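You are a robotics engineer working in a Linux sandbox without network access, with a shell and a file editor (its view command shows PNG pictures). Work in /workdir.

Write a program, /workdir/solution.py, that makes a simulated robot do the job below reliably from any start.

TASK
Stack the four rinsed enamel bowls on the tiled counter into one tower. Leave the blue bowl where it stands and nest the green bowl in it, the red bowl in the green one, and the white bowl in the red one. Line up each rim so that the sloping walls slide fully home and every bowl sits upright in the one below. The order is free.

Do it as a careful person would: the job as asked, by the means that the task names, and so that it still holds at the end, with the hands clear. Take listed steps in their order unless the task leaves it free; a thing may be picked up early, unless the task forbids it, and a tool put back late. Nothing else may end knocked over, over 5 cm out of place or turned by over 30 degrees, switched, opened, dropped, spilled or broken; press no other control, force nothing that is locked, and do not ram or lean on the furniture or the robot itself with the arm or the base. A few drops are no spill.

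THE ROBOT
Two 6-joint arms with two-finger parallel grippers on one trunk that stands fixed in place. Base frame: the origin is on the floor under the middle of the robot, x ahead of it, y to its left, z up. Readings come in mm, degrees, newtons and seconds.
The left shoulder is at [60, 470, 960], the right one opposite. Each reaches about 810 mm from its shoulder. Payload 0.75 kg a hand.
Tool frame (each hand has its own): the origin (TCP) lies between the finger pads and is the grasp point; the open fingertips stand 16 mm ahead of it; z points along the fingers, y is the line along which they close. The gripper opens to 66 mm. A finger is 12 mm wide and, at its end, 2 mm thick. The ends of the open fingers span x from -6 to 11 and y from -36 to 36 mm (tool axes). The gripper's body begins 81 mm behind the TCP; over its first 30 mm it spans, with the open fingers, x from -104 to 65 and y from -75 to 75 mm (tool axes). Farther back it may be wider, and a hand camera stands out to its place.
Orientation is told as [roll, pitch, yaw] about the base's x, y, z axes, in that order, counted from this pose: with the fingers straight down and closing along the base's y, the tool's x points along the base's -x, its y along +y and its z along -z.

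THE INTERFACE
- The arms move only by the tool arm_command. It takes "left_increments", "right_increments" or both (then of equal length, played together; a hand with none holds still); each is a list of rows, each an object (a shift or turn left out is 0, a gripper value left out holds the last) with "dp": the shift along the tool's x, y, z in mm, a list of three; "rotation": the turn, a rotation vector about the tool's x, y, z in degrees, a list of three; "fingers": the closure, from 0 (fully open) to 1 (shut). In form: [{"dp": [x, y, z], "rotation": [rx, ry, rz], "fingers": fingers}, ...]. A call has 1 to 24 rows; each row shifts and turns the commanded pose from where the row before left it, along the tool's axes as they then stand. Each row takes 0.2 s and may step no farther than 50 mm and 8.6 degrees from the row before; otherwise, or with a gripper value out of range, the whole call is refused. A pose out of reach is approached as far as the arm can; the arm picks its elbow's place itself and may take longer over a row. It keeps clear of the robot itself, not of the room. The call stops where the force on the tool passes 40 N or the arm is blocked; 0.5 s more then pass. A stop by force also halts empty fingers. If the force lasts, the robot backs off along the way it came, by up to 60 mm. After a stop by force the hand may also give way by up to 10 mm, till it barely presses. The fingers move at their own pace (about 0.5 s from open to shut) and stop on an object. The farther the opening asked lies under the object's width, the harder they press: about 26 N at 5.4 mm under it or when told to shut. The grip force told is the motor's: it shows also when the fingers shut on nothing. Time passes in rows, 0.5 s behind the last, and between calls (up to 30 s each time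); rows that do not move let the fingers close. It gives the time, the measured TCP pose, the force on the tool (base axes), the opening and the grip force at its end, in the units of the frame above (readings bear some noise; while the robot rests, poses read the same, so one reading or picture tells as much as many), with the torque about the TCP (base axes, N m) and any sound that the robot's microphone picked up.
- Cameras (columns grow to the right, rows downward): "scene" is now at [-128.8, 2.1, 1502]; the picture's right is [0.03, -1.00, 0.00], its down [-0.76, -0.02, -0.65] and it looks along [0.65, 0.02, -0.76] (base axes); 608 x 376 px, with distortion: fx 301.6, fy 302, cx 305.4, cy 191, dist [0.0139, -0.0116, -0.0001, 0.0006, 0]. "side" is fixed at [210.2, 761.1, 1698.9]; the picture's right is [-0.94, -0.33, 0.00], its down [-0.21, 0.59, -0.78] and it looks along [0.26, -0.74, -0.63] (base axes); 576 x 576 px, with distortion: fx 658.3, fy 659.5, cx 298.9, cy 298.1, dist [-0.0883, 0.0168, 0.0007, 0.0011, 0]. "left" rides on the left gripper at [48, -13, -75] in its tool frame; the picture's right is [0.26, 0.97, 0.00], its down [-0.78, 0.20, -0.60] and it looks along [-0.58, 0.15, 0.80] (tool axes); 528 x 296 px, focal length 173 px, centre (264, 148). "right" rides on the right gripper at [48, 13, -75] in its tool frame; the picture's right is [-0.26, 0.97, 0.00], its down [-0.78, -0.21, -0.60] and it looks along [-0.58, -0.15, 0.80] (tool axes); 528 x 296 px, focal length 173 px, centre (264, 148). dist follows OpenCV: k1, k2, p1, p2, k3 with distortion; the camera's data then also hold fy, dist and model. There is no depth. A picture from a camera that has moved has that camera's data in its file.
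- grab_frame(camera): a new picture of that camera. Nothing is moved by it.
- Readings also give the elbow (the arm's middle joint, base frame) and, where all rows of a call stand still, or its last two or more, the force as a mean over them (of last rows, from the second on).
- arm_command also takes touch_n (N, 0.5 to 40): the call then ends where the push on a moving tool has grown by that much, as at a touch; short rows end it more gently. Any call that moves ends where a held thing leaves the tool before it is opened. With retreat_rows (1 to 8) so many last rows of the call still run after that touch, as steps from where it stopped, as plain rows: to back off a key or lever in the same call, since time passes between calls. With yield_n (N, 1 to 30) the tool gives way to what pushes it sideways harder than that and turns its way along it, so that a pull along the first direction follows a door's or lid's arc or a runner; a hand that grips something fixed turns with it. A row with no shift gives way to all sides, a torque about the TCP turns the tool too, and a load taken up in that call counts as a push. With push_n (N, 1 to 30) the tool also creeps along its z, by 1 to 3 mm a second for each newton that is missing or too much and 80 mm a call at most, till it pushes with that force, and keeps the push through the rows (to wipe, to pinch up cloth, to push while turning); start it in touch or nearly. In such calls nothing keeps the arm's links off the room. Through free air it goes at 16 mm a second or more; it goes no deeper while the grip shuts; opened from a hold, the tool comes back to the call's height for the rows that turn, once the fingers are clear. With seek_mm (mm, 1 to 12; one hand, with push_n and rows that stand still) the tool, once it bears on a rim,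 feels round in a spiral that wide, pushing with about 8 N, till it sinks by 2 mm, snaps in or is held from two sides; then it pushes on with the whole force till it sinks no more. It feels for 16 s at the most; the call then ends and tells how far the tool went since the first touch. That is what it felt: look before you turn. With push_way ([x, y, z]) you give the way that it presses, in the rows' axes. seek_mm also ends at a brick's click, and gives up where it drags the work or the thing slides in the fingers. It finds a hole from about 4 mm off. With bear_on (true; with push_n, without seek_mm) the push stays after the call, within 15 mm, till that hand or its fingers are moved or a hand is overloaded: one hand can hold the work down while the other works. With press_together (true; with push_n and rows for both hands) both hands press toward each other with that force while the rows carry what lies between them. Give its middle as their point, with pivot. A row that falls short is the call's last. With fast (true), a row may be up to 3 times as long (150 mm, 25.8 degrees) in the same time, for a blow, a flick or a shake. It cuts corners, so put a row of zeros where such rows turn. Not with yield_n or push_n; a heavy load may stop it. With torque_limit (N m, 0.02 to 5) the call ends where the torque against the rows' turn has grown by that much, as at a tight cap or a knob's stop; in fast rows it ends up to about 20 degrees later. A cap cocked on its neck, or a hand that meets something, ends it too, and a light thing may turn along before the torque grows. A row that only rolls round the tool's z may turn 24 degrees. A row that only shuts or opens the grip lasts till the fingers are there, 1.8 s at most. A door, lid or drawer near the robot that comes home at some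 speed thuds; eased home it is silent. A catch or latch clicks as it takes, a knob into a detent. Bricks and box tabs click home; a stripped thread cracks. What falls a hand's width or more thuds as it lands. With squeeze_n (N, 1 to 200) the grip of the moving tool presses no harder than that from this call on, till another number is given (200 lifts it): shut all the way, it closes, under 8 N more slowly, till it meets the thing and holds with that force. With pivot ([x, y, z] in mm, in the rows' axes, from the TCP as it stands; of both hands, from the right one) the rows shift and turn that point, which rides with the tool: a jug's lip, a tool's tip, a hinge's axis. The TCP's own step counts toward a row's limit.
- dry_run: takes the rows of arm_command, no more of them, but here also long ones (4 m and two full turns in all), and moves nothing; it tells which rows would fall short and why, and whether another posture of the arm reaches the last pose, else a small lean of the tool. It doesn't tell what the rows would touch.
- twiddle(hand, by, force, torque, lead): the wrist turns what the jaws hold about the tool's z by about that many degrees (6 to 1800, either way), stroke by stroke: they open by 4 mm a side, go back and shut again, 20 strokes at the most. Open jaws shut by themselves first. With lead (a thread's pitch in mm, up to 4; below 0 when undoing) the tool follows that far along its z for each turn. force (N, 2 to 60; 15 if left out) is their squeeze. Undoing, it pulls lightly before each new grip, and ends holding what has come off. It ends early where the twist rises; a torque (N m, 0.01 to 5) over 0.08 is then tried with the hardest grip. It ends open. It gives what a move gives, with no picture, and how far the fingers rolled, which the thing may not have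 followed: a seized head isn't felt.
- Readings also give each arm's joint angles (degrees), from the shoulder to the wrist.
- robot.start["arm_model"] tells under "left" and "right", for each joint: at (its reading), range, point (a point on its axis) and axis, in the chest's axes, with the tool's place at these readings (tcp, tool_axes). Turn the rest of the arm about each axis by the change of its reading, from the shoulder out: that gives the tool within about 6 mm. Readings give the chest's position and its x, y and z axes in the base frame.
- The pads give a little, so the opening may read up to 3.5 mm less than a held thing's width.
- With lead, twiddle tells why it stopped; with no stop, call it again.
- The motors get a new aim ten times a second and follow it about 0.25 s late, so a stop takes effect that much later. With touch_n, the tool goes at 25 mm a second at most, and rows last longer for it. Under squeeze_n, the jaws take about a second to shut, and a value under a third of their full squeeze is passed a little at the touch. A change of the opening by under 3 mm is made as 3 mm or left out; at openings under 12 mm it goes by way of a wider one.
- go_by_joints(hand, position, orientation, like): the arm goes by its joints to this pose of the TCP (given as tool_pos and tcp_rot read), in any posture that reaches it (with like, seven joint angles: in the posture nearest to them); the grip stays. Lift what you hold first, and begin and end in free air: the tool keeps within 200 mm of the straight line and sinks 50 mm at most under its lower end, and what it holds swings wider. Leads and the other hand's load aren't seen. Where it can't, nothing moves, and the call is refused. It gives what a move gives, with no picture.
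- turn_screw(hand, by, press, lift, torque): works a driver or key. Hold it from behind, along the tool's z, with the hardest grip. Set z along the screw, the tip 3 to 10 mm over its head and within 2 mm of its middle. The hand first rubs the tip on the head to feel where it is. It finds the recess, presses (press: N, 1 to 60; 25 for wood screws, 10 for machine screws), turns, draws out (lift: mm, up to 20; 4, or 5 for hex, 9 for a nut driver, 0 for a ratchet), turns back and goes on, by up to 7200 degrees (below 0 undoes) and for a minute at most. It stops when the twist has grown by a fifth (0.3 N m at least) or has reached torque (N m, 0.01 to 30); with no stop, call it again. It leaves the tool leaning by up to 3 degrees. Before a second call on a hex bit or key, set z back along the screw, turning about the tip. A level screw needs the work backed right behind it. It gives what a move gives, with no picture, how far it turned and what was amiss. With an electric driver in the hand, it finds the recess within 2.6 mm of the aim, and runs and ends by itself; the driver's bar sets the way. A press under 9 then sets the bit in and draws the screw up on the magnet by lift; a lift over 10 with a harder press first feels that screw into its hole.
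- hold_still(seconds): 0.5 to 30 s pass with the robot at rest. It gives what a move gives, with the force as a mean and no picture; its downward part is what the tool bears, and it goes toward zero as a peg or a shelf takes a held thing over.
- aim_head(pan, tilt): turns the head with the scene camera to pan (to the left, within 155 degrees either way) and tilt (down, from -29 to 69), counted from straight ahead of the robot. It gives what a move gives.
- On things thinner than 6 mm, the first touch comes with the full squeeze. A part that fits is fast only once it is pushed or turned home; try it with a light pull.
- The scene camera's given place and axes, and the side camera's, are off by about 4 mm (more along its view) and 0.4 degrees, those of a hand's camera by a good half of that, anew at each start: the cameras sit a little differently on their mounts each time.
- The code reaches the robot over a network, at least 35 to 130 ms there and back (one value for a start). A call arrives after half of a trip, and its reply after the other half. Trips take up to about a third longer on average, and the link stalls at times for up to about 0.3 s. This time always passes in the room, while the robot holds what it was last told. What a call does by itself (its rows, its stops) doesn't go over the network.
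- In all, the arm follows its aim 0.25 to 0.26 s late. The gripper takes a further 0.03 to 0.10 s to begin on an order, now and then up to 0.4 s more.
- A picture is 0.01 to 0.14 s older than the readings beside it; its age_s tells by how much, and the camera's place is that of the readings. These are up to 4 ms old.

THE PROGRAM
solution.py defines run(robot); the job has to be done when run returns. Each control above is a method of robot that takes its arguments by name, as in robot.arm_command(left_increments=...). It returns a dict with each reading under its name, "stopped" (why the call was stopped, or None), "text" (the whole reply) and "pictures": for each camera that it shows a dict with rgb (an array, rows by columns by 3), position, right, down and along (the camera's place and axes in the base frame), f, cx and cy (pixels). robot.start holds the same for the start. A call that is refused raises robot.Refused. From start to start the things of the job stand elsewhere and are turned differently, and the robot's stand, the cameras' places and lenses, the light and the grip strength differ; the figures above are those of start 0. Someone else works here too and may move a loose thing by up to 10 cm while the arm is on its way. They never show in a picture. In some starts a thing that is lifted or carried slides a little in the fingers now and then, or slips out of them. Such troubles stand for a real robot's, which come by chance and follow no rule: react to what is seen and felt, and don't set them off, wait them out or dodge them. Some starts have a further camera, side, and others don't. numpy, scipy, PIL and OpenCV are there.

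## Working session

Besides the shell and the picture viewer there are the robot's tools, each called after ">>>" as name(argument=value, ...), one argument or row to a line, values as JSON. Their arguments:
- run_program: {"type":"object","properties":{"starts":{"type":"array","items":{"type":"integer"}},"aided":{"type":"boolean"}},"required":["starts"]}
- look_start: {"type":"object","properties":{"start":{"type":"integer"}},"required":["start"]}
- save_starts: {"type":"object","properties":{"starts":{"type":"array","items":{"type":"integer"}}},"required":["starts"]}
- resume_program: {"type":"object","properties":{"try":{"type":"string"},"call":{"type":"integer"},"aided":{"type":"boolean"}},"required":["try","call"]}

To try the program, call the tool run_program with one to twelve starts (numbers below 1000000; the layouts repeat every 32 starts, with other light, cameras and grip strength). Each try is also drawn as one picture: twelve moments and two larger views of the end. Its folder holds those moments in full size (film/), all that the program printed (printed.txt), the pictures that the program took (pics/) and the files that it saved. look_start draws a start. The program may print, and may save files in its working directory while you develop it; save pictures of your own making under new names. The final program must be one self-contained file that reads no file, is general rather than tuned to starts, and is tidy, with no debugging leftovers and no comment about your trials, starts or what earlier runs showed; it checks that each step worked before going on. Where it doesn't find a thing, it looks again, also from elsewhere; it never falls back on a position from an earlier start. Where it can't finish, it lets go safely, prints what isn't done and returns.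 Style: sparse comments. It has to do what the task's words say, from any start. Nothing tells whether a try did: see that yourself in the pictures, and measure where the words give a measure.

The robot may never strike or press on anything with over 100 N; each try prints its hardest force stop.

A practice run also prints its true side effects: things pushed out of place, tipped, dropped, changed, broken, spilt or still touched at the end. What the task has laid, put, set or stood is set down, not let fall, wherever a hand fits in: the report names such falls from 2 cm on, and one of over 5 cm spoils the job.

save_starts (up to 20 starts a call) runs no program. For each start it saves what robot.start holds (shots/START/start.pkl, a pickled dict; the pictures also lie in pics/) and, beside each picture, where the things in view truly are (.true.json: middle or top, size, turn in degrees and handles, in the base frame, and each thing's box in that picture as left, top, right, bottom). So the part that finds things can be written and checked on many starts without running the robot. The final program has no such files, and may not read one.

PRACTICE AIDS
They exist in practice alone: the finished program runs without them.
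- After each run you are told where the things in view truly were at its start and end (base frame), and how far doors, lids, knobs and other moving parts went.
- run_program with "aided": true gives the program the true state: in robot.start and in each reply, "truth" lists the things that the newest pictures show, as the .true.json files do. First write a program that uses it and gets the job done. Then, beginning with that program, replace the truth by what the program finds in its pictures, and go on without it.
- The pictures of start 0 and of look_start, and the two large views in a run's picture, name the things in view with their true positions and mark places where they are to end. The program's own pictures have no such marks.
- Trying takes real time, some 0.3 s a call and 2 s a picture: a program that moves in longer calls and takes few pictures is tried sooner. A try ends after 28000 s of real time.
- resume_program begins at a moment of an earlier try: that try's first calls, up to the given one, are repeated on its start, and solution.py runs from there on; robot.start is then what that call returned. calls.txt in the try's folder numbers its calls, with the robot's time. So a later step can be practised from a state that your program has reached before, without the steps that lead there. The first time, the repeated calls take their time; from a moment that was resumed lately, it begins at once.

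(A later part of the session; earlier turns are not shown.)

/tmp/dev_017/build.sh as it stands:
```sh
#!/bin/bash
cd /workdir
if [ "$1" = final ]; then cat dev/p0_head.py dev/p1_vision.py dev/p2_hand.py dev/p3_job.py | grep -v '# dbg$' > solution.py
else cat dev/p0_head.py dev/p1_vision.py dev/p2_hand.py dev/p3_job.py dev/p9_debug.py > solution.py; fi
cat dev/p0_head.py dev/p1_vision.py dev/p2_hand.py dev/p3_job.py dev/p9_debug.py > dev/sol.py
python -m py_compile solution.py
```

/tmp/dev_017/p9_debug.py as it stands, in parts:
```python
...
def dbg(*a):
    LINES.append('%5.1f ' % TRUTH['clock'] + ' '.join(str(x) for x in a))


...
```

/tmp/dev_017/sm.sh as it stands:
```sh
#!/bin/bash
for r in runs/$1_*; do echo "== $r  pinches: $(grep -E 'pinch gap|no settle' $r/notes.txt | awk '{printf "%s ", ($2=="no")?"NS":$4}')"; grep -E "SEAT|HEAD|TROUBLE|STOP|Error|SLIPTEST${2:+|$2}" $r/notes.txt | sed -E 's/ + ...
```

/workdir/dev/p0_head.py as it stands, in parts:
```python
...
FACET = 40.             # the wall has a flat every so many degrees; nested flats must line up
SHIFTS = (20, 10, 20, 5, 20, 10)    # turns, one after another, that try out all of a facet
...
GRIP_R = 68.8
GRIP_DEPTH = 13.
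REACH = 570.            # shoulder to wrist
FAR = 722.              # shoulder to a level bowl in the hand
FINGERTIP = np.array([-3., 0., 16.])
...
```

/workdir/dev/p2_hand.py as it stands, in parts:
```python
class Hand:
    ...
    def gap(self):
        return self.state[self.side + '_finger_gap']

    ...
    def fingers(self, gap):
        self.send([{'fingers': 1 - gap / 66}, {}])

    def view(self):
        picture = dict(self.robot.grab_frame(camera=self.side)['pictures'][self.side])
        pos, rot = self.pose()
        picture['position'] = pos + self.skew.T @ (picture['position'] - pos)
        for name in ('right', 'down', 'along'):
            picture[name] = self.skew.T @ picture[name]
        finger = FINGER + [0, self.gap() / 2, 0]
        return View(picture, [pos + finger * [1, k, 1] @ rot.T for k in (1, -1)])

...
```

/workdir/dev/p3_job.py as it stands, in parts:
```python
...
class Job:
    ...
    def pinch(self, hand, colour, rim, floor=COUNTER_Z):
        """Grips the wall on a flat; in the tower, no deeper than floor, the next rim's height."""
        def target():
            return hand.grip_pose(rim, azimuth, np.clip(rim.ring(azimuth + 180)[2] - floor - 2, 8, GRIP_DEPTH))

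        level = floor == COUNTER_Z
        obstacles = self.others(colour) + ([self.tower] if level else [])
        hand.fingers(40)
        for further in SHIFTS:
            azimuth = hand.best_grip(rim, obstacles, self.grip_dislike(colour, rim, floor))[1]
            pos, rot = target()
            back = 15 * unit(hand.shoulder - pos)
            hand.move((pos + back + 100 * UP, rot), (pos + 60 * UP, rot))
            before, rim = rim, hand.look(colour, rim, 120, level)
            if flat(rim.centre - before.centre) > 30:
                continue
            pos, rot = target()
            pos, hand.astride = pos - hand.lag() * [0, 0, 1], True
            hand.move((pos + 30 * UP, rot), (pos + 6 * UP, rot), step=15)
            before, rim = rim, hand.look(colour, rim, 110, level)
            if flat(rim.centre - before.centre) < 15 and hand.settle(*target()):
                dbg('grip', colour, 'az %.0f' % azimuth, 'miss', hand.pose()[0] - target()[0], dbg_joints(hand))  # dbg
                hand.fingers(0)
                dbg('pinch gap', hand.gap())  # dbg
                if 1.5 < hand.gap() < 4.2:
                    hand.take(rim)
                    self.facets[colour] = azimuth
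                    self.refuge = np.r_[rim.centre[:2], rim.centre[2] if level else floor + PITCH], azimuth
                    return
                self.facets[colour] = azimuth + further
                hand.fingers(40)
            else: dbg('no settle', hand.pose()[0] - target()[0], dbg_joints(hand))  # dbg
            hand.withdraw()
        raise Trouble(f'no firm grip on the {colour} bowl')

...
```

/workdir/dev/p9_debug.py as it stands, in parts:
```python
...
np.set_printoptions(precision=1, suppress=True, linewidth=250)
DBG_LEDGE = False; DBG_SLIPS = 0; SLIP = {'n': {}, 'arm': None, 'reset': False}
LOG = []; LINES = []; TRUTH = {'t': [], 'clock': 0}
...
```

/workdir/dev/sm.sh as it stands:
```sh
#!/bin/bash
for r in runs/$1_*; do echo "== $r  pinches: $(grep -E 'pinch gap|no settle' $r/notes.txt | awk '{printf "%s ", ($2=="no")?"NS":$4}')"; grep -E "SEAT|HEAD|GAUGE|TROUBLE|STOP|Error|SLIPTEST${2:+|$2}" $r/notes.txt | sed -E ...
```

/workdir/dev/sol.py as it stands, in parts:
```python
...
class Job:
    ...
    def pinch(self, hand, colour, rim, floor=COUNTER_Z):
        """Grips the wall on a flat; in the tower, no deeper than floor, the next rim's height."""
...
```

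```bash
cd /workdir && cat > dev/t_pinch.py <<'EOF'
import re,glob,numpy as np
rows=[]
for f in sorted(glob.glob('runs/01[3-9]_*/notes.txt')+glob.glob('runs/02*/notes.txt')):
    L=open(f).read().split('\n'); side=lean=None
    for i,l in enumerate(L):
        m=re.search(r'PLAN \w+ (\w+) lean (\d+)',l)
        if m: side,lean=m.group(1),int(m.group(2))
        if 'RESEAT' in l: side=None
        m=re.search(r' grip (\w+) az (-?\d+)',l)
        if m and side and 'pinch gap' in L[i+1]:
            y=re.search(r'yaw ([\d.]+)',L[i-1])
            if not y: continue
            y2=next((re.search(r'yaw ([\d.]+)',k) for k in L[i+2:i+4] if 'look' in k and 'yaw' in k),None)
            s=1 if side=='right' else -1
            az=int(m.group(2)); y=float(y.group(1)); gap=float(L[i+1].split()[-1])
            d=((float(y2.group(1))-y+20)%40-20) if y2 else np.nan
            rows.append((s,lean,(s*(az-y)+20)%40-20,gap,s*d))
R=np.array(rows); np.save('/tmp/pinch.npy',R)
print(len(R))
for lo,hi in((30,42),(42,49),(49,60)):
    S=R[(R[:,1]>=lo)&(R[:,1]<hi)]
    print('lean',lo,hi,'n',len(S),'ok %.2f'%(S[:,3]<4.2).mean(), '<5: %.2f'%(S[:,3]<5).mean())
    for p in range(-20,20,4):
        T=S[(S[:,2]>=p)&(S[:,2]<p+4)]
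        print('  %3d'%p,' '.join('%.1f(%+.0f)'%(g,d) for g,d in sorted(T[:,3:].tolist())))
EOF
python dev/t_pinch.py
```

```text
235
lean 30 42 n 57 ok 0.61 <5: 0.63
  -20 5.0(-5) 5.1(-9) 5.2(-9) 5.3(-6) 5.7(-6) 5.9(-5) 7.0(-4) 7.7(-1)
  -16 3.2(-9) 3.4(-12) 3.4(-12) 3.7(-11) 4.1(-18) 6.5(-3) 7.1(+1) 7.6(-1)
  -12 
   -8 3.1(-7) 3.1(-6) 3.1(-5) 3.1(-5) 3.1(-0)
   -4 3.0(-2) 3.2(-4) 3.2(-4) 3.2(-3) 3.2(-2) 3.8(-2)
    0 3.0(+2) 3.1(+0) 3.1(+1) 3.1(+7) 3.2(+3) 3.4(+4) 3.6(+4)
    4 3.0(+2) 3.1(+3) 3.1(+4) 3.1(+5) 3.1(+6) 3.2(+4) 3.2(+5) 3.2(+7) 3.3(+7)
    8 3.1(+4) 3.1(+8) 4.8(+3) 5.4(+2) 5.6(+1) 6.2(+0)
   12 4.0(+9) 5.9(+1) 6.3(-10) 6.5(+1) 6.7(-0) 7.0(-3) 7.2(-4)
   16 5.1(-11)
lean 42 49 n 75 ok 0.64 <5: 0.68
  -20 4.0(-15) 5.4(-8) 5.8(-5) 5.9(-7) 8.3(+0)
  -16 3.8(-9) 5.1(-9) 6.4(-0) 6.7(+0) 7.0(+2) 7.6(-1)
  -12 3.4(-7) 3.8(-6) 3.8(-5) 3.9(-8) 4.9(-1) 5.1(+1) 5.4(+1) 7.4(-0)
   -8 3.1(-6) 3.2(-2) 3.4(-6) 3.4(-5) 3.6(-2) 4.0(-2) 5.0(+1) 5.8(+1) 6.8(+1)
   -4 3.0(-1) 3.0(-1) 3.1(-4) 3.1(-4) 3.1(-1) 3.2(+0) 3.2(+2) 3.2(+2) 3.2(+3) 3.4(+1)
    0 3.0(-1) 3.0(+0) 3.0(+1) 3.1(-0) 3.1(+3) 3.1(+5) 3.1(+5) 3.2(-1) 3.2(+2) 3.2(+3) 3.2(+5) 3.4(-0)
    4 3.1(+2) 3.2(+5) 3.2(+10) 3.5(+nan) 4.0(+5) 4.0(+5) 4.2(+4)
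    8 3.0(+12) 3.1(+9) 3.2(+8) 4.0(+5) 4.0(+6) 5.3(+1)
   12 3.2(+13) 3.8(+12) 4.0(+10) 4.6(+9) 5.7(+4) 5.8(+6) 6.2(+3) 6.4(+4) 6.5(-0) 6.8(+2) 7.0(+4)
   16 7.5(-1)
lean 49 60 n 103 ok 0.37 <5: 0.47
  -20 7.5(+1) 7.5(+1) 7.8(+6) 9.0(-2) 9.0(+2) 9.0(+3) 9.0(+3)
  -16 7.4(+2) 9.2(+2) 9.2(+nan) 9.8(+3)
  -12 8.0(+2) 8.4(+3) 9.2(+4) 9.6(+6) 10.4(+nan)
   -8 3.8(-2) 4.0(-4) 4.0(-3) 7.4(+3) 8.0(+3) 8.0(+6) 8.6(+4) 10.7(+5)
   -4 3.1(-0) 3.2(+0) 3.2(+2) 3.4(-0) 3.6(+2) 3.9(-1) 3.9(+1) 4.2(+2) 4.4(-0) 4.8(+3) 6.2(+4) 6.2(+4) 6.3(+2) 6.8(+3)
    0 3.1(-0) 3.1(-0) 3.2(-5) 3.2(-0) 3.2(+2) 3.2(+2) 3.2(+2) 3.3(+1) 3.3(+2) 3.3(+3) 3.6(+2) 4.0(+2) 4.0(+2) 4.0(+2) 4.0(+3) 4.1(-0) 4.2(+4) 5.2(+5) 5.4(+6) 5.8(+6) 6.8(+7) 7.0(+nan) 7.2(+6) 8.8(+12) 9.0(+8) 10.9(+0)
    4 3.0(+5) 3.1(+3) 3.1(+7) 3.4(+4) 3.6(+4) 4.0(+1) 4.0(+6) 4.2(+6) 4.5(+8) 4.6(+9)
    8 3.3(+4) 3.3(+5) 4.8(+3) 4.8(+3) 5.0(+6) 6.4(+3)
   12 3.0(+10) 3.3(+12) 3.4(+10) 4.8(+10) 5.5(+1) 6.3(+4) 8.0(+6) 8.2(+2) 8.4(+4) 8.4(+4)
   16 5.9(+8) 7.4(+1) 7.6(-3) 7.6(-3) 7.8(+2) 7.8(+4) 8.4(+1) 8.8(-0) 8.8(+2) 9.0(+4) 9.6(+nan) 10.0(+4) 10.6(+1)
```

```bash
cd /workdir && cat dev/nt.sh; dev/nt.sh 018_start21 30 56 | cut -c1-220; dev/nt.sh 018_start21 112 134 | cut -c1-220
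```

```text
#!/bin/bash
# nt.sh run from to [pattern to drop]
awk -v a=$2 -v b=$3 '$1>=a && $1<=b' runs/$1/notes.txt | grep -v -E "${4:-survey|tower check}" | sed -E 's/ +/ /g; s/\[ /[/g; s/vs guess/g/; s/tipdepth/dep/; s/vs true/t/' | cut -c1-210
 30.7 pinch gap 6.7
 35.7 look 6 green g [-1. -0.7 -0.8] n [0.3 1.1] sup 67 dep -53.5 gap 39.5 | t [0.5 -0. 0.1] tilt 0 yaw 39.0
 37.6 look 7 green g [0.7 -0.8 0.5] n [-0.1 -1.2] sup 61 dep 6.6 gap 39.5 | t [1.6 0.6 2.1] tilt 0 yaw 39.0
 38.7 grip green az 76 miss [0.6 2. -0.7] d 326 J [-60.3 44.5 -67.2]
 39.9 pinch gap 3.0
 41.1 look 8 green g [11.8 4.9 -18. ] n [2.4 5.7] sup 44 dep 2.2 gap 7.2 | t [11.9 3.1 -13.6] tilt 1 yaw 38.0
 41.1 TROUBLE the green bowl slid in the fingers
 42.4 stage 45 lag [3.2 0. -8.4] off [3.5 -0.4 34.8] [9.2, 12.8, 0.3] d 337 J [-53.3 47.7 -75.5]
 43.6 stage 18 lag [1.6 -0.1 5. ] off [-1.9 0.4 23.9] [2.6, -0.6, 5.7] d 329 J [-55.8 47.9 -72.8]
 44.9 stage 2 lag [0.4 0.7 4. ] off [-1. 0.7 -6.4] [-0.4, 1.4, 6.8] d 314 J [-61. 44.7 -65.3]
 47.3 set down lag [2.5 0.5 13.7]
 54.5 PLAN green right lean 46 dist 685 relay None front 338.0
115.2 look 26 red g [-1.5 -2.9 -2.6] n [1.7 0.3] sup 79 dep -51.6 gap 39.5 | t [-6.1 1.9 -11. ] tilt 0 yaw 18.0
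117.1 look 27 red g [0. 0.7 0.8] n [-0.5 -0.6] sup 67 dep 5.4 gap 39.5 | t [-4.1 2.9 -9.3] tilt 0 yaw 18.0
118.3 grip red az -58 miss [-1.7 -1.4 -0.2] d 317 J [-44.5 54.9 -72.8]
119.5 pinch gap 3.8
120.6 look 28 red g [2.9 2.6 0.7] n [1.8 -0.5] sup 54 dep 13.2 gap 3.6 | t [-2.2 2. -8. ] tilt 2 yaw 20.0
122.3 look 30 red g [1. -0.9 -1.3] n [-0. -0.9] sup 57 dep 11.8 gap 3.6 | t [-1.5 1.4 -8.2] tilt 2 yaw 8.0
123.9 look 31 red g [-14.5 23.8 -36.3] n [12.1 -34. ] sup 42 dep 3.7 gap 11.8 | t [-21.4 -14.7 43.5] tilt 39 yaw 32.0
123.9 TROUBLE the red bowl slid in the fingers
125.2 STOP [397.2 263.2 1086.5] 0.0 25.8 [1.6, 0.7, 1.1]
125.2 TROUBLE stopped in row 1 (left hand): the held thing left the tool; the commanded pose is now the measured one
131.9 PLAN red left lean 38 dist 629 relay None front 338.0
```

View /workdir/runs/018_start21/film.png

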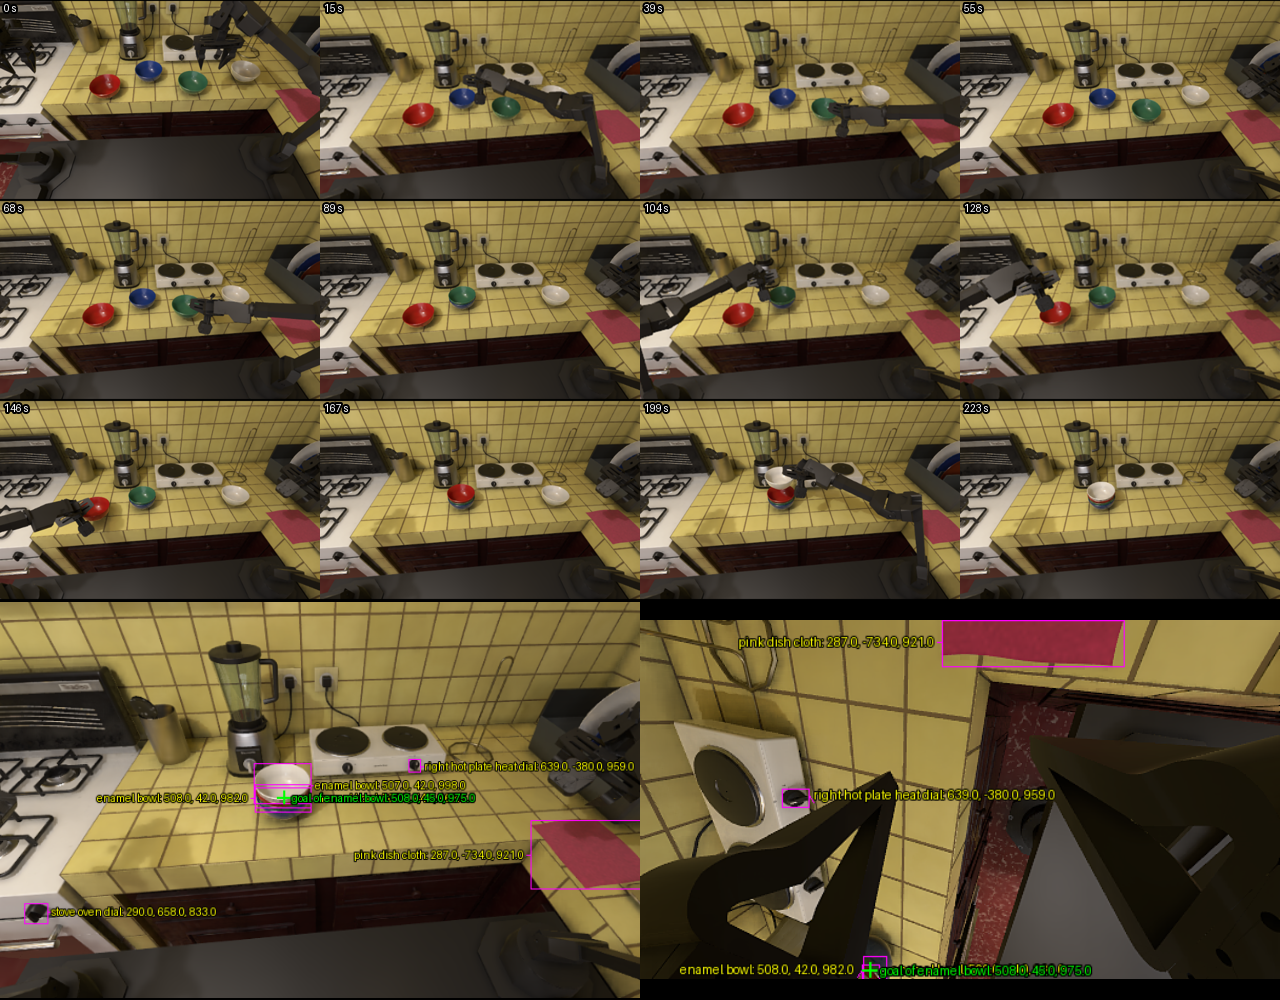

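```bash
cd /workdir && cp -r dev /tmp/dev_018 && cp solution.py /tmp/sol_018.py && python - <<'EOF'
import re
p='dev/p2_hand.py'; s=open(p).read()
s=s.replace('''    def view(self):
        picture = dict(''','''    def squeeze(self):
        """Shuts on a wall and tells whether the pads lie flush. A near miss turns the bowl toward
        a flat, so it is worth a second go."""
        self.fingers(0)
        if FLUSH <= self.gap() < 6.5:
            dbg('resqueeze', self.gap())  # dbg
            self.fingers(16)
            self.fingers(0)
        return 1.5 < self.gap() < FLUSH

    def view(self):
        picture = dict(''')
open(p,'w').write(s)
p='dev/p0_head.py'; s=open(p).read()
s=s.replace('''GRIP_DEPTH = 13.
''','''GRIP_DEPTH = 13.
FLUSH = 4.2             # the widest opening of pads that lie flush on a flat
''')
open(p,'w').write(s)
p='dev/p3_job.py'; s=open(p).read()
s=s.replace("for further in SHIFTS:","for _ in range(6):")
s=s.replace('''                hand.fingers(0)
                dbg('pinch gap', hand.gap())  # dbg
                if 1.5 < hand.gap() < 4.2:
''','''                if hand.squeeze():
                    dbg('pinch gap', hand.gap())  # dbg
''')
s=s.replace('''                self.facets[colour] = azimuth + further
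''','''                dbg('pinch gap', hand.gap())  # dbg
                self.facets[colour] = azimuth - 0.63 * FACET * hand.way
''')
open(p,'w').write(s)
EOF
sed -i "s/grep -E 'pinch gap|no settle'/grep -E 'pinch gap|no settle|resqueeze'/; s/(\$2==\"no\")?\"NS\":\$4/(\$2==\"no\")?\"NS\":(\$2==\"resqueeze\")?\$3\">\":\$4/" dev/sm.sh; cat dev/sm.sh
sed -i 's/^DBG_LEDGE = False/DBG_LEDGE = True/' dev/p9_debug.py && dev/build.sh && grep -n "DBG_LEDGE" solution.py
```

```text
#!/bin/bash
for r in runs/$1_*; do echo "== $r  pinches: $(grep -E 'pinch gap|no settle|resqueeze' $r/notes.txt | awk '{printf "%s ", ($2=="no")?"NS":($2=="resqueeze")?$3">":$4}')"; grep -E "SEAT|HEAD|GAUGE|TROUBLE|STOP|Error|SLIPTEST${2:+|$2}" $r/notes.txt | sed -E 's/ +/ /g; s/\[ /[/g; s/front.*//; s/lag \[[^]]*\] \[[^]]*\]//' | cut -c1-200; done
804:            if DBG_LEDGE and self.level not in self.facets: self.facets[self.level] = 0; break  # dbg
926:DBG_LEDGE = True; DBG_SLIPS = 0; SLIP = {'n': {}, 'arm': None, 'reset': False}
```

>>> run_program(
  starts=[38,35,44,55,33,42],
  aided=true,
)

```text
start 38: the program ran to its end; ended at 342 s after 259 calls; force stops 0; side effects: none; picture: runs/019_start38/film.png
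truly, at the start (base frame, mm): enamel bowl middle [663.0, -192.0, 951.0], turned 27.0 degrees; enamel bowl top [635.0, 29.0, 924.0], turned -172.0 degrees; enamel bowl middle [556.0, 216.0, 951.0], turned 11.0 degrees; enamel bowl top [661.0, -193.0, 924.0], turned 27.0 degrees; enamel bowl middle [575.0, -403.0, 951.0], turned 176.0 degrees; enamel bowl top [554.0, 216.0, 924.0], turned 11.0 degrees; stove oven dial middle [440.0, 658.0, 833.0], turned to 0.0 degrees (shut 0.0, open 260.0)
truly, at the end (base frame, mm): enamel bowl middle [614.0, 40.0, 966.0], turned 61.0 degrees; enamel bowl top [613.0, 38.0, 924.0], turned -179.0 degrees; enamel bowl middle [615.0, 37.0, 981.0], turned -19.0 degrees; enamel bowl top [613.0, 38.0, 939.0], turned 61.0 degrees; enamel bowl middle [614.0, 36.0, 996.0], turned -59.0 degrees; enamel bowl top [613.0, 38.0, 954.0], turned -19.0 degrees; pink dish cloth middle [437.0, -734.0, 921.0], its own corners [[333.0, -636.0, 921.0], [337.0, -833.0, 921.0], [536.0, -829.0, 921.0], [531.0, -632.0, 921.0]], 100% lying open; stove oven dial middle [440.0, 658.0, 833.0], turned to 0.0 degrees (shut 0.0, open 260.0); stove front right knob middle [440.0, 814.0, 833.0], turned to 0.0 degrees (shut 0.0, open 160.0)
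truly, parts that move: stove oven dial turns from 0 (shut) to 260 (open) degrees: 0 at the start, 0 to 0 on the way, 0 at the end; stove front right knob turns from 0 (shut) to 160 (open) degrees: 0 at the start, 0 to 0 on the way, 0 at the end; left hot plate heat dial turns from 210 (shut) to 0 (open) degrees: 210 at the start, 210 to 210 on the way, 210 at the end; blender speed dial turns from 0 (shut) to 110 (open) degrees: 0 at the start, 0 to 0 on the way, 0 at the end; right hot plate heat dial turns from 210 (shut) to 0 (open) degrees: 210 at the start, 210 to 210 on the way, 210 at the end; dish cabinet right drawer slides from 0 (shut) to 312 (open) mm: 0 at the start, 0 to 0 on the way, 0 at the end; dish cabinet left drawer slides from 0 (shut) to 312 (open) mm: 0 at the start, 0 to 0 on the way, 0 at the end
Setback: no firm grip on the white bowl.
All four bowls are nested.

start 35: the program ran to its end; ended at 218 s after 159 calls; force stops 0; side effects: none; picture: runs/019_start35/film.png
truly, at the start (base frame, mm): enamel bowl middle [449.0, -212.0, 951.0], turned 80.0 degrees; enamel bowl top [560.0, 1.0, 924.0], turned -83.0 degrees; enamel bowl middle [520.0, 289.0, 951.0], turned -95.0 degrees; enamel bowl top [449.0, -214.0, 924.0], turned 80.0 degrees; enamel bowl middle [459.0, -448.0, 951.0], turned -107.0 degrees; enamel bowl top [520.0, 291.0, 924.0], turned -95.0 degrees; enamel bowl middle [560.0, -1.0, 951.0], turned -83.0 degrees
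truly, at the end (base frame, mm): enamel bowl middle [557.0, 13.0, 966.0], turned 113.0 degrees; enamel bowl top [557.0, 11.0, 924.0], turned -87.0 degrees; enamel bowl middle [556.0, 9.0, 981.0], turned -127.0 degrees; enamel bowl top [557.0, 11.0, 939.0], turned 113.0 degrees; enamel bowl middle [559.0, 9.0, 997.0], turned -47.0 degrees; enamel bowl top [557.0, 11.0, 954.0], turned -127.0 degrees; pink dish cloth middle [337.0, -734.0, 921.0], its own corners [[233.0, -636.0, 921.0], [237.0, -833.0, 921.0], [436.0, -829.0, 921.0], [431.0, -632.0, 921.0]], 100% lying open; stove oven dial middle [340.0, 658.0, 833.0], turned to 0.0 degrees (shut 0.0, open 260.0); stove front right knob middle [340.0, 814.0, 833.0], turned to 0.0 degrees (shut 0.0, open 160.0)
truly, parts that move: stove oven dial turns from 0 (shut) to 260 (open) degrees: 0 at the start, 0 to 0 on the way, 0 at the end; stove front right knob turns from 0 (shut) to 160 (open) degrees: 0 at the start, 0 to 0 on the way, 0 at the end; left hot plate heat dial turns from 210 (shut) to 0 (open) degrees: 210 at the start, 210 to 210 on the way, 210 at the end; blender speed dial turns from 0 (shut) to 110 (open) degrees: 0 at the start, 0 to 0 on the way, 0 at the end; right hot plate heat dial turns from 210 (shut) to 0 (open) degrees: 210 at the start, 210 to 210 on the way, 210 at the end; dish cabinet right drawer slides from 0 (shut) to 312 (open) mm: 0 at the start, 0 to 0 on the way, 0 at the end; dish cabinet left drawer slides from 0 (shut) to 312 (open) mm: 0 at the start, 0 to 0 on the way, 0 at the end
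Setback: stopped in row 3 (right hand): the held thing left the tool; the commanded pose is now the measured one.
All four bowls are nested.

start 44: the program ran to its end; ended at 296 s after 236 calls; force stops 0; side effects: none; picture: runs/019_start44/film.png
truly, at the start (base frame, mm): enamel bowl middle [569.0, -189.0, 951.0], turned -85.0 degrees; enamel bowl top [560.0, 7.0, 924.0], turned -126.0 degrees; enamel bowl middle [620.0, 299.0, 951.0], turned -2.0 degrees; enamel bowl top [569.0, -187.0, 924.0], turned -85.0 degrees; enamel bowl middle [605.0, -444.0, 951.0], turned -41.0 degrees; pink dish cloth middle [437.0, -734.0, 921.0], its own corners [[333.0, -636.0, 921.0], [337.0, -833.0, 921.0], [536.0, -829.0, 921.0], [531.0, -632.0, 921.0]], 100% lying open; enamel bowl middle [559.0, 5.0, 951.0], turned -126.0 degrees
truly, at the end (base frame, mm): enamel bowl middle [555.0, 15.0, 966.0], turned -50.0 degrees; enamel bowl top [553.0, 17.0, 924.0], turned -130.0 degrees; enamel bowl middle [556.0, 16.0, 981.0], turned -10.0 degrees; enamel bowl top [553.0, 17.0, 939.0], turned -50.0 degrees; enamel bowl middle [554.0, 19.0, 996.0], turned 70.0 degrees; enamel bowl top [553.0, 17.0, 954.0], turned -10.0 degrees; pink dish cloth middle [437.0, -734.0, 921.0], its own corners [[333.0, -636.0, 921.0], [337.0, -833.0, 921.0], [536.0, -829.0, 921.0], [531.0, -632.0, 921.0]], 100% lying open; stove oven dial middle [440.0, 657.0, 833.0], turned to 0.0 degrees (shut 0.0, open 260.0); stove front right knob middle [441.0, 814.0, 833.0], turned to 0.0 degrees (shut 0.0, open 160.0)
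truly, parts that move: stove oven dial turns from 0 (shut) to 260 (open) degrees: 0 at the start, 0 to 0 on the way, 0 at the end; stove front right knob turns from 0 (shut) to 160 (open) degrees: 0 at the start, 0 to 0 on the way, 0 at the end; left hot plate heat dial turns from 210 (shut) to 0 (open) degrees: 210 at the start, 210 to 210 on the way, 210 at the end; blender speed dial turns from 0 (shut) to 110 (open) degrees: 0 at the start, 0 to 0 on the way, 0 at the end; right hot plate heat dial turns from 210 (shut) to 0 (open) degrees: 210 at the start, 210 to 210 on the way, 210 at the end; dish cabinet right drawer slides from 0 (shut) to 312 (open) mm: 0 at the start, 0 to 0 on the way, 0 at the end; dish cabinet left drawer slides from 0 (shut) to 312 (open) mm: 0 at the start, 0 to 0 on the way, 0 at the end
Setback: no firm grip on the white bowl.
All four bowls are nested.

start 55: the program ran to its end; ended at 167 s after 130 calls; force stops 0; side effects: none; picture: runs/019_start55/film.png
truly, at the start (base frame, mm): enamel bowl middle [601.0, -206.0, 951.0], turned 78.0 degrees; enamel bowl top [577.0, 17.0, 924.0], turned -37.0 degrees; enamel bowl middle [566.0, 233.0, 951.0], turned 120.0 degrees; enamel bowl top [601.0, -208.0, 924.0], turned 78.0 degrees; enamel bowl middle [504.0, -478.0, 951.0], turned -172.0 degrees; enamel bowl top [567.0, 231.0, 924.0], turned 120.0 degrees; pink dish cloth middle [387.0, -784.0, 921.0], its own corners [[283.0, -686.0, 921.0], [287.0, -883.0, 921.0], [486.0, -879.0, 921.0], [481.0, -682.0, 921.0]], 100% lying open; enamel bowl middle [579.0, 16.0, 951.0], turned -37.0 degrees
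truly, at the end (base frame, mm): enamel bowl middle [579.0, 14.0, 966.0], turned 91.0 degrees; enamel bowl top [579.0, 12.0, 924.0], turned -29.0 degrees; enamel bowl middle [579.0, 14.0, 981.0], turned 91.0 degrees; enamel bowl top [579.0, 12.0, 939.0], turned 91.0 degrees; enamel bowl middle [579.0, 9.0, 998.0], turned -109.0 degrees; enamel bowl top [579.0, 12.0, 954.0], turned 91.0 degrees; stove oven dial middle [390.0, 607.0, 833.0], turned to 0.0 degrees (shut 0.0, open 260.0); pink dish cloth middle [387.0, -784.0, 921.0], its own corners [[283.0, -686.0, 921.0], [287.0, -883.0, 921.0], [486.0, -879.0, 921.0], [481.0, -682.0, 921.0]], 100% lying open; stove front right knob middle [390.0, 764.0, 833.0], turned to 0.0 degrees (shut 0.0, open 160.0)
truly, parts that move: stove oven dial turns from 0 (shut) to 260 (open) degrees: 0 at the start, 0 to 0 on the way, 0 at the end; stove front right knob turns from 0 (shut) to 160 (open) degrees: 0 at the start, 0 to 0 on the way, 0 at the end; left hot plate heat dial turns from 210 (shut) to 0 (open) degrees: 210 at the start, 210 to 210 on the way, 210 at the end; blender speed dial turns from 0 (shut) to 110 (open) degrees: 0 at the start, 0 to 0 on the way, 0 at the end; dish cabinet left drawer slides from 0 (shut) to 312 (open) mm: 0 at the start, 0 to 0 on the way, 0 at the end; right hot plate heat dial turns from 210 (shut) to 0 (open) degrees: 210 at the start, 210 to 210 on the way, 210 at the end; dish cabinet right drawer slides from 0 (shut) to 312 (open) mm: 0 at the start, 0 to 0 on the way, 0 at the end
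All four bowls are nested.

start 33: the program ran to its end; ended at 229 s after 187 calls; force stops 0; side effects: none; picture: runs/019_start33/film.png
truly, at the start (base frame, mm): enamel bowl middle [504.0, -210.0, 951.0], turned 90.0 degrees; enamel bowl top [594.0, -34.0, 924.0], turned 4.0 degrees; enamel bowl middle [519.0, 234.0, 951.0], turned -68.0 degrees; enamel bowl top [504.0, -212.0, 924.0], turned 90.0 degrees; enamel bowl middle [525.0, -457.0, 951.0], turned 79.0 degrees; enamel bowl top [518.0, 236.0, 924.0], turned -68.0 degrees; stove oven dial middle [390.0, 658.0, 833.0], turned to 0.0 degrees (shut 0.0, open 260.0); enamel bowl middle [596.0, -34.0, 951.0], turned 4.0 degrees
truly, at the end (base frame, mm): enamel bowl middle [598.0, -33.0, 966.0], turned 127.0 degrees; enamel bowl top [600.0, -34.0, 924.0], turned 7.0 degrees; enamel bowl middle [599.0, -37.0, 981.0], turned -113.0 degrees; enamel bowl top [600.0, -34.0, 939.0], turned 127.0 degrees; enamel bowl middle [598.0, -33.0, 996.0], turned 127.0 degrees; enamel bowl top [600.0, -34.0, 954.0], turned -113.0 degrees; pink dish cloth middle [387.0, -734.0, 921.0], its own corners [[283.0, -636.0, 921.0], [287.0, -833.0, 921.0], [486.0, -829.0, 921.0], [481.0, -632.0, 921.0]], 100% lying open; stove oven dial middle [390.0, 658.0, 833.0], turned to 0.0 degrees (shut 0.0, open 260.0); stove front right knob middle [390.0, 814.0, 833.0], turned to 0.0 degrees (shut 0.0, open 160.0)
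truly, parts that move: stove oven dial turns from 0 (shut) to 260 (open) degrees: 0 at the start, 0 to 0 on the way, 0 at the end; stove front right knob turns from 0 (shut) to 160 (open) degrees: 0 at the start, 0 to 0 on the way, 0 at the end; left hot plate heat dial turns from 210 (shut) to 0 (open) degrees: 210 at the start, 210 to 210 on the way, 210 at the end; right hot plate heat dial turns from 210 (shut) to 0 (open) degrees: 210 at the start, 210 to 210 on the way, 210 at the end; blender speed dial turns from 0 (shut) to 110 (open) degrees: 0 at the start, 0 to 0 on the way, 0 at the end; dish cabinet right drawer slides from 0 (shut) to 312 (open) mm: 0 at the start, 0 to 0 on the way, 0 at the end; dish cabinet left drawer slides from 0 (shut) to 312 (open) mm: 0 at the start, 0 to 0 on the way, 0 at the end
All four bowls are nested.

start 42: the program ran to its end; ended at 170 s after 128 calls; force stops 0; side effects: none; picture: runs/019_start42/film.png
truly, at the start (base frame, mm): enamel bowl middle [512.0, -226.0, 951.0], turned -12.0 degrees; enamel bowl top [463.0, -6.0, 924.0], turned -148.0 degrees; enamel bowl middle [504.0, 229.0, 951.0], turned -120.0 degrees; enamel bowl top [510.0, -226.0, 924.0], turned -12.0 degrees; enamel bowl middle [515.0, -443.0, 951.0], turned -138.0 degrees; enamel bowl top [505.0, 231.0, 924.0], turned -120.0 degrees; pink dish cloth middle [287.0, -734.0, 921.0], its own corners [[183.0, -636.0, 921.0], [187.0, -833.0, 921.0], [386.0, -829.0, 921.0], [381.0, -632.0, 921.0]], 100% lying open; enamel bowl middle [461.0, -7.0, 951.0], turned -148.0 degrees; blender speed dial middle [662.0, 150.0, 975.0], turned to 0.0 degrees (shut 0.0, open 110.0)
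truly, at the end (base frame, mm): enamel bowl middle [473.0, -11.0, 966.0], turned 15.0 degrees; enamel bowl top [471.0, -11.0, 924.0], turned -145.0 degrees; enamel bowl middle [469.0, -13.0, 981.0], turned -145.0 degrees; enamel bowl top [471.0, -11.0, 939.0], turned 15.0 degrees; enamel bowl middle [471.0, -14.0, 996.0], turned -105.0 degrees; enamel bowl top [471.0, -11.0, 954.0], turned -145.0 degrees; pink dish cloth middle [287.0, -734.0, 921.0], its own corners [[183.0, -636.0, 921.0], [187.0, -833.0, 921.0], [386.0, -829.0, 921.0], [381.0, -632.0, 921.0]], 100% lying open; stove oven dial middle [290.0, 658.0, 833.0], turned to 0.0 degrees (shut 0.0, open 260.0); stove front right knob middle [290.0, 814.0, 833.0], turned to 0.0 degrees (shut 0.0, open 160.0); right hot plate heat dial middle [639.0, -380.0, 959.0], turned to 210.0 degrees (shut 210.0, open 0.0)
truly, parts that move: blender speed dial turns from 0 (shut) to 110 (open) degrees: 0 at the start, 0 to 0 on the way, 0 at the end; right hot plate heat dial turns from 210 (shut) to 0 (open) degrees: 210 at the start, 210 to 210 on the way, 210 at the end; stove oven dial turns from 0 (shut) to 260 (open) degrees: 0 at the start, 0 to 0 on the way, 0 at the end; stove front right knob turns from 0 (shut) to 160 (open) degrees: 0 at the start, 0 to 0 on the way, 0 at the end; left hot plate heat dial turns from 210 (shut) to 0 (open) degrees: 210 at the start, 210 to 210 on the way, 210 at the end; dish cabinet right drawer slides from 0 (shut) to 312 (open) mm: 0 at the start, 0 to 0 on the way, 0 at the end; dish cabinet left drawer slides from 0 (shut) to 312 (open) mm: 0 at the start, 0 to 0 on the way, 0 at the end
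All four bowls are nested.
```

```bash
cd /workdir && dev/sm.sh 019 'RESEAT' | sed -E 's/give \[[^]]*\]//' | cut -c1-180
```

```text
== runs/019_start33  pinches: 7.6 5.8> 5.6 5.2> 4.9 8.3 3.1 3.2 3.6 8.5 5.2> 5.8 7.4 3.4 
 71.2 SEAT green az 86 [2.9 1.5 3.8] tilt 0.5 [-0.4 -0.3]   TRUE (596,-32,981 t1 y5) (595,-33,997 t0 y5)
 83.5 GAUGE green 19 rise 1.1 tilt 1.3 [-0.5 -1.2] TRUE (596,-32,981 t0 y5) (595,-32,996 t0 y5)
136.9 SEAT red az 86 [2.4 0.9 3.9] tilt 1.9 [-1.8 0.6]   TRUE (597,-34,981 t1 y8) (596,-34,997 t1 y8) (597,-35,1013 t2 y7)
149.3 GAUGE red 38 rise -0.3 tilt 0.3 [0.1 -0.2] TRUE (597,-33,981 t0 y8) (596,-34,996 t0 y8) (596,-34,1011 t0 y8)
212.9 SEAT white az 86 [-0.4 -0.8 7.2] tilt 2.7 [-2.6 0.9]   TRUE (599,-34,981 t1 y7) (599,-35,996 t1 y7) (599,-35,1012 t1 y7) (600,-36,1029 t2 y7)
225.3 GAUGE white 57 rise 1.7 tilt 0.4 [-0.4 -0.3] TRUE (600,-34,981 t0 y7) (599,-35,996 t0 y7) (600,-35,1011 t0 y7) (599,-35,1026 t0 y7)
== runs/019_start35  pinches: 3.2 3.2 3.2 8.0 3.2 3.2 
 28.8 STOP [508.9 -160.9 1089.2] 0.0 25.5 [0.2, 1.2, 1.4]
 28.8 TROUBLE stopped in row 3 (right hand): the held thing left the tool; the commanded pose is now the measured one
 62.2 SEAT green az 89 [3.4 -0.7 17.9] tilt 2.1 [-0.4 -2.1]   TRUE (564,4,981 t1 y39) (563,4,1011 t2 y12)
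 75.2 GAUGE green 20 rise 14.4 tilt 3.3 [0.4 -3.3] TRUE (564,4,981 t0 y39) (563,5,1010 t1 y12)
 79.4 RESEAT right -1 45
 99.1 SEAT green az 109 [-2.1 -0.7 4.7] tilt 1.8 [1.4 -1.1]   TRUE (561,2,981 t0 y32) (561,2,996 t0 y32)
112.0 GAUGE green 27 rise -0.0 tilt 1.8 [-0.2 -1.8] TRUE (561,2,981 t0 y32) (561,3,996 t0 y32)
153.8 SEAT red az -91 [1.5 1.2 2.4] tilt 1.1 [1. 0.4]   TRUE (557,6,981 t0 y29) (558,6,996 t0 y29) (557,7,1011 t0 y29)
166.3 GAUGE red 42 rise 1.7 tilt 1.3 [1.1 0.7] TRUE (558,7,981 t0 y29) (558,8,996 t0 y29) (558,8,1011 t0 y29)
201.8 SEAT white az 109 [-1.8 3. 4.9] tilt 0.5 [-0.2 0.5]   TRUE (558,10,981 t0 y33) (558,11,996 t0 y33) (557,11,1011 t0 y33) (557,11,1027 t1 y33)
214.3 GAUGE white 55 rise 1.5 tilt 0.9 [0.2 -0.9] TRUE (558,10,981 t0 y33) (558,11,996 t0 y33) (557,11,1011 t0 y33) (557,11,1027 t1 y33)
== runs/019_start38  pinches: 3.4 3.5 3.5 4.2> 5.0 8.3 5.8> 6.6 7.7 6.9 6.6 6.6 6.9 5.9> 6.6 6.6 7.2 4.2> 3.4 3.4 
 35.4 SEAT green az 100 [-8.1 -6.1 11.2] tilt 15.0 [-12.2 -8.5]   TRUE (626,25,983 t4 y23) (628,26,1006 t13 y24)
 48.7 GAUGE green 12 rise 2.1 tilt 6.2 [-5.3 -3.2] TRUE (626,25,981 t0 y22) (628,26,999 t5 y21)
 52.8 RESEAT left 1 52
 71.9 SEAT green az -83 [1.9 0.9 16.3] tilt 3.6 [-3.1 1.8]   TRUE (626,25,983 t4 y23) (625,27,1014 t5 y38)
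 80.5 SEAT green az -101 [2.7 1. 3.8] tilt 2.0 [-1.9 -0.7]   TRUE (624,26,981 t0 y22) (624,26,997 t2 y22)
 94.2 GAUGE green 21 rise -0.7 tilt 1.2 [-1.2 0.1] TRUE (624,26,981 t0 y22) (625,26,997 t1 y22)
124.6 SEAT red az -100 [2.8 -0.9 1.9] tilt 1.4 [-1.1 -0.8]   TRUE (622,32,981 t1 y21) (623,32,997 t1 y21) (623,32,1013 t2 y21)
138.1 GAUGE red 34 rise -0.8 tilt 3.0 [0.1 -3. ] TRUE (623,32,981 t0 y21) (623,32,996 t0 y21) (623,32,1011 t0 y21)
208.4 TROUBLE no firm grip on the white bowl
289.4 SEAT white az 100 [-5.1 -2.2 15.8] tilt 15.7 [-13. -8.4]   TRUE (618,33,983 t4 y24) (618,33,998 t4 y25) (617,32,1014 t4 y24) (620,33,1036 t15 y24)
303.0 GAUGE white 71 rise 7.4 tilt 8.3 [-6.5 -5.1] TRUE (620,35,981 t0 y24) (620,35,996 t0 y24) (620,35,1011 t0 y24) (623,37,1032 t8 y23)
306.9 RESEAT left 1 52
324.8 SEAT white az -100 [-1.1 1.9 -0.4] tilt 1.2 [-0.2 1.1]   TRUE (612,38,981 t0 y21) (613,38,996 t0 y21) (613,38,1011 t0 y21) (613,38,1026 t0 y21)
338.0 GAUGE white 78 rise 1.4 tilt 0.1 [0.1 -0. ] TRUE (612,38,981 t0 y21) (613,38,996 t0 y21) (613,38,1011 t0 y21) (613,38,1026 t0 y21)
== runs/019_start42  pinches: 3.2 3.2 6.4> 6.4 6.4> 6.0 3.2 
 35.8 SEAT green az 96 [1.9 1.1 4.7] tilt 0.9 [0.3 0.8]   TRUE (466,-8,981 t1 y14) (466,-9,998 t2 y14)
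 48.5 GAUGE green 12 rise 2.3 tilt 1.6 [-0.6 1.5] TRUE (466,-7,981 t0 y14) (467,-9,997 t2 y14)
 80.3 SEAT red az -103 [2.3 -0.1 5.4] tilt 1.4 [-1.3 -0.3]   TRUE (463,-3,981 t1 y16) (463,-4,998 t3 y16) (464,-3,1014 t3 y17)
 92.9 GAUGE red 25 rise 0.9 tilt 1.0 [0.9 -0.3] TRUE (463,-3,981 t0 y15) (463,-3,997 t2 y15) (463,-3,1012 t2 y15)
153.6 SEAT white az 97 [5. -6. 2.5] tilt 2.1 [1.1 -1.8]   TRUE (471,-11,981 t0 y15) (471,-11,996 t0 y15) (471,-11,1011 t0 y15) (471,-11,1026 t0 y15)
166.0 GAUGE white 42 rise -0.3 tilt 3.0 [0.3 -2.9] TRUE (471,-12,981 t0 y15) (471,-12,996 t0 y15) (471,-12,1011 t0 y15) (472,-12,1026 t0 y15)
== runs/019_start44  pinches: 3.5 3.1 5.9> 6.6 6.2> 6.2 3.5 7.0 7.0 6.2> 5.5 7.0 6.6 6.2> 7.0 6.6 5.9> 6.2 9.4 3.9 
 32.6 SEAT green az 91 [2.8 -2.1 16.5] tilt 5.1 [-4.7 -2.1]   TRUE (563,4,982 t2 y36) (565,2,1012 t5 y10)
 46.8 GAUGE green 12 rise 14.6 tilt 7.0 [-6.7 1.8] TRUE (563,5,981 t0 y36) (565,4,1010 t7 y8)
 50.9 RESEAT right -1 45
 69.7 SEAT green az 111 [0.7 1.3 3.2] tilt 1.3 [-1. 0.8]   TRUE (557,9,981 t0 y31) (559,8,998 t2 y31)
 82.5 GAUGE green 19 rise 1.1 tilt 0.9 [-0.5 -0.7] TRUE (558,8,981 t0 y31) (559,8,996 t1 y31)
137.0 SEAT red az -89 [2.2 -0.6 -1.5] tilt 0.8 [0.8 -0.2]   TRUE (553,16,981 t0 y31) (554,16,996 t1 y31) (553,15,1011 t1 y31)
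149.6 GAUGE red 36 rise 0.5 tilt 1.4 [0.2 -1.3] TRUE (553,16,981 t0 y31) (554,16,996 t0 y31) (553,16,1011 t1 y31)
218.7 TROUBLE no firm grip on the white bowl
279.2 SEAT white az 112 [0.7 0.6 2.7] tilt 1.7 [-1.6 0.4]   TRUE (552,18,981 t0 y30) (553,18,996 t0 y30) (553,17,1011 t0 y30) (553,17,1028 t2 y30)
292.1 GAUGE white 69 rise 0.1 tilt 0.8 [-0.1 -0.8] TRUE (553,17,981 t0 y30) (554,17,996 t0 y30) (554,16,1011 t0 y30) (553,17,1026 t0 y30)
== runs/019_start55  pinches: 3.6 6.3> 6.5 7.4 3.2 8.4 3.4 
 33.7 SEAT green az 90 [0.6 -0.9 2.4] tilt 2.2 [-1. -2.]   TRUE (576,17,981 t1 y12) (576,18,997 t2 y12)
 46.1 GAUGE green 12 rise 1.6 tilt 1.8 [-0.8 -1.6] TRUE (574,16,981 t0 y14) (574,16,996 t1 y14)
 95.8 SEAT red az -110 [1.3 -2.5 2.7] tilt 1.1 [1. 0.4]   TRUE (577,14,981 t1 y14) (577,14,996 t1 y14) (577,14,1012 t2 y14)
108.2 GAUGE red 29 rise 1.2 tilt 1.4 [1.4 0.2] TRUE (577,13,981 t0 y14) (577,14,996 t0 y14) (577,14,1011 t0 y14)
151.0 SEAT white az 89 [1. -2.1 3.8] tilt 4.3 [-4.2 -0.7]   TRUE (578,11,981 t1 y11) (578,12,996 t1 y11) (578,11,1011 t1 y11) (580,11,1029 t5 y11)
163.4 GAUGE white 44 rise 2.9 tilt 2.7 [-2.7 -0.7] TRUE (579,11,981 t0 y11) (579,12,996 t0 y11) (579,12,1011 t0 y11) (580,11,1028 t2 y11)
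```

```bash
cd /workdir && cat > dev/pp.sh <<'EOF'
#!/bin/bash
python - "$@" <<'EOP'
import re,sys
for r in sys.argv[1:]:
    print('==',r); L=open(f'runs/{r}/notes.txt').read().split('\n')
    for i,l in enumerate(L):
        if 'PLAN' in l or 'RESEAT' in l: print(l[:50])
        m=re.search(r' grip (\w+) az (-?\d+) miss (\[.*?\]) (d \d+)',l)
        if m:
            y=float(re.search(r'yaw ([\d.]+)',L[i-1]).group(1)); az=int(m.group(2)); s=1 if az>0 else -1
            print('   az',az,'yaw',y,'phi %.0f'%((s*(az-y)+20)%40-20),m.group(3),m.group(4),[k.split()[-1] for k in L[i+1:i+3] if 'gap' in k and 'look' not in k or 'resq' in k])
EOP
EOF
chmod +x dev/pp.sh; dev/pp.sh 019_start38 019_start44 019_start33 019_start42
```

```text
== 019_start38
  9.2 PLAN green right lean 56 dist 764 relay None
   az 70 yaw 27.0 phi 3 [-0.5 -0.1  1.3] d 504 ['3.4']
 52.8 RESEAT left 1 52
   az -98 yaw 21.0 phi -1 [0.6 0.  1.5] d 539 ['3.5']
 99.4 PLAN red left lean 54 dist 729 relay None fr
   az -73 yaw 11.0 phi 4 [ 0.9 -2.3  0.9] d 396 ['3.5']
143.3 PLAN white right lean 56 dist 762 relay None
   az 57 yaw 16.0 phi 1 [-0.9  2.4 -0.5] d 364 ['4.2', '5.0']
   az 42 yaw 26.0 phi 16 [-1.9  0.3  0.1] d 379 ['8.3']
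   az 27 yaw 31.0 phi -4 [-2.4  1.4  0.1] d 416 ['5.8', '6.6']
   az 51 yaw 38.0 phi 13 [-2.   1.1 -0.9] d 365 ['7.7']
   az 36 yaw 3.0 phi -7 [-2.2  2.3  0.5] d 395 ['6.9']
   az 60 yaw 9.0 phi 11 [-0.1 -0.6 -0.3] d 358 ['6.6']
212.0 PLAN white right lean 56 dist 762 relay None
   az 46 yaw 14.0 phi -8 [-1.5  1.5  0.8] d 376 ['6.6']
   az 31 yaw 19.0 phi 12 [-2.   1.3  0.2] d 409 ['6.9']
   az 55 yaw 23.0 phi -8 [-0.7  0.5  0.6] d 364 ['5.9', '6.6']
   az 40 yaw 29.0 phi 11 [-0.7  1.   0.2] d 393 ['6.6']
   az 64 yaw 34.0 phi -10 [-1.1  1.1  0.5] d 359 ['7.2']
   az 49 yaw 0.0 phi 9 [-3.2  1.2 -0.9] d 374 ['4.2', '3.4']
306.9 RESEAT left 1 52
   az -100 yaw 23.0 phi 3 [1.7 0.3 0.8] d 543 ['3.4']
== 019_start44
  9.2 PLAN green right lean 48 dist 693 relay None
   az 75 yaw 35.0 phi 0 [ 2.4 -2.8  0.1] d 430 ['3.5']
 50.9 RESEAT right -1 45
   az 90 yaw 8.0 phi 2 [ 1.4 -1.4 -0.1] d 537 ['3.1']
 87.7 PLAN red left lean 46 dist 680 relay None fr
   az -62 yaw 38.0 phi -20 [ 1.9  1.6 -0.3] d 436 ['5.9', '6.6']
   az -47 yaw 4.0 phi 11 [ 0.6  0.3 -0.3] d 458 ['6.2', '6.2']
   az -72 yaw 4.0 phi -4 [ 1.7 -0.1 -0.7] d 439 ['3.5']
154.5 PLAN white right lean 50 dist 697 relay None
   az 51 yaw 39.0 phi 12 [0.6 2.5 1.2] d 395 ['7.0']
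   az 37 yaw 1.0 phi -4 [ 0.5 -1.4  0.6] d 409 ['7.0']
   az 21 yaw 5.0 phi 16 [0.5 0.4 0.5] d 447 ['6.2', '5.5']
   az 47 yaw 14.0 phi -7 [ 1.3 -2.9 -0.4] d 392 ['7.0']
   az 32 yaw 16.0 phi 16 [0.9 0.  0.3] d 421 ['6.6']
   az 56 yaw 20.0 phi -4 [-3.2 -0.  -0.3] d 385 ['6.2', '7.0']
222.5 PLAN white right lean 50 dist 697 relay None
   az 41 yaw 25.0 phi 16 [-0.  -1.9 -0.6] d 402 ['6.6']
   az 27 yaw 28.0 phi -1 [-0.   0.5  0.2] d 435 ['5.9', '6.2']
   az 53 yaw 34.0 phi 19 [ 0.5  1.5 -0.2] d 397 ['9.4']
   az 39 yaw 29.0 phi 10 [ 0.8 -2.1 -0.3] d 413 ['3.9']
== 019_start33
  9.1 PLAN green right lean 46 dist 685 relay None
   az 76 yaw 10.0 phi -14 [ 0.6 -2.5 -0.1] d 373 ['7.6']
   az 61 yaw 10.0 phi 11 [ 1.2 -2.9 -0.3] d 394 ['5.8', '5.6']
   az 85 yaw 11.0 phi -6 [-4.1 -0.1  0.1] d 372 ['5.2', '4.9']
   az 71 yaw 11.0 phi -20 [ 1.5 -3.3  0. ] d 380 ['8.3']
   az 57 yaw 9.0 phi 8 [ 0.  -2.3  0.5] d 403 ['3.1']
 88.4 PLAN red left lean 35 dist 565 relay [480.  
   az -73 yaw 12.0 phi 5 [ 0.9 -1.1  0. ] d 413 ['3.2']
113.4 PLAN red right lean 48 dist 690 relay None f
   az 111 yaw 33.0 phi -2 [ 3.  -2.2 -0. ] d 526 ['3.6']
154.4 PLAN white right lean 49 dist 693 relay None
   az 49 yaw 39.0 phi 10 [0.2 1.7 1.5] d 330 ['8.5']
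   az 34 yaw 38.0 phi -4 [-2.  -1.8 -0.2] d 348 ['5.2', '5.8']
   az 19 yaw 2.0 phi 17 [-1.7 -0.8  0.1] d 384 ['7.4']
   az 45 yaw 4.0 phi 1 [-2.2 -1.9  0. ] d 329 ['3.4']
== 019_start42
  9.2 PLAN green right lean 35 dist 611 relay None
   az 75 yaw 28.0 phi 7 [-0.2  0.1  1.4] d 392 ['3.2']
 53.9 PLAN red left lean 36 dist 616 relay None fr
   az -74 yaw 0.0 phi -6 [ 0.4 -1.7  0.4] d 391 ['3.2']
 98.1 PLAN white right lean 37 dist 620 relay None
   az 50 yaw 22.0 phi -12 [-0.8 -1.6  0.1] d 331 ['6.4', '6.4']
   az 36 yaw 19.0 phi 17 [-0.6 -1.2  0.5] d 348 ['6.4', '6.0']
   az 60 yaw 20.0 phi 0 [ 0.6 -3.   1.1] d 333 ['3.2']
```

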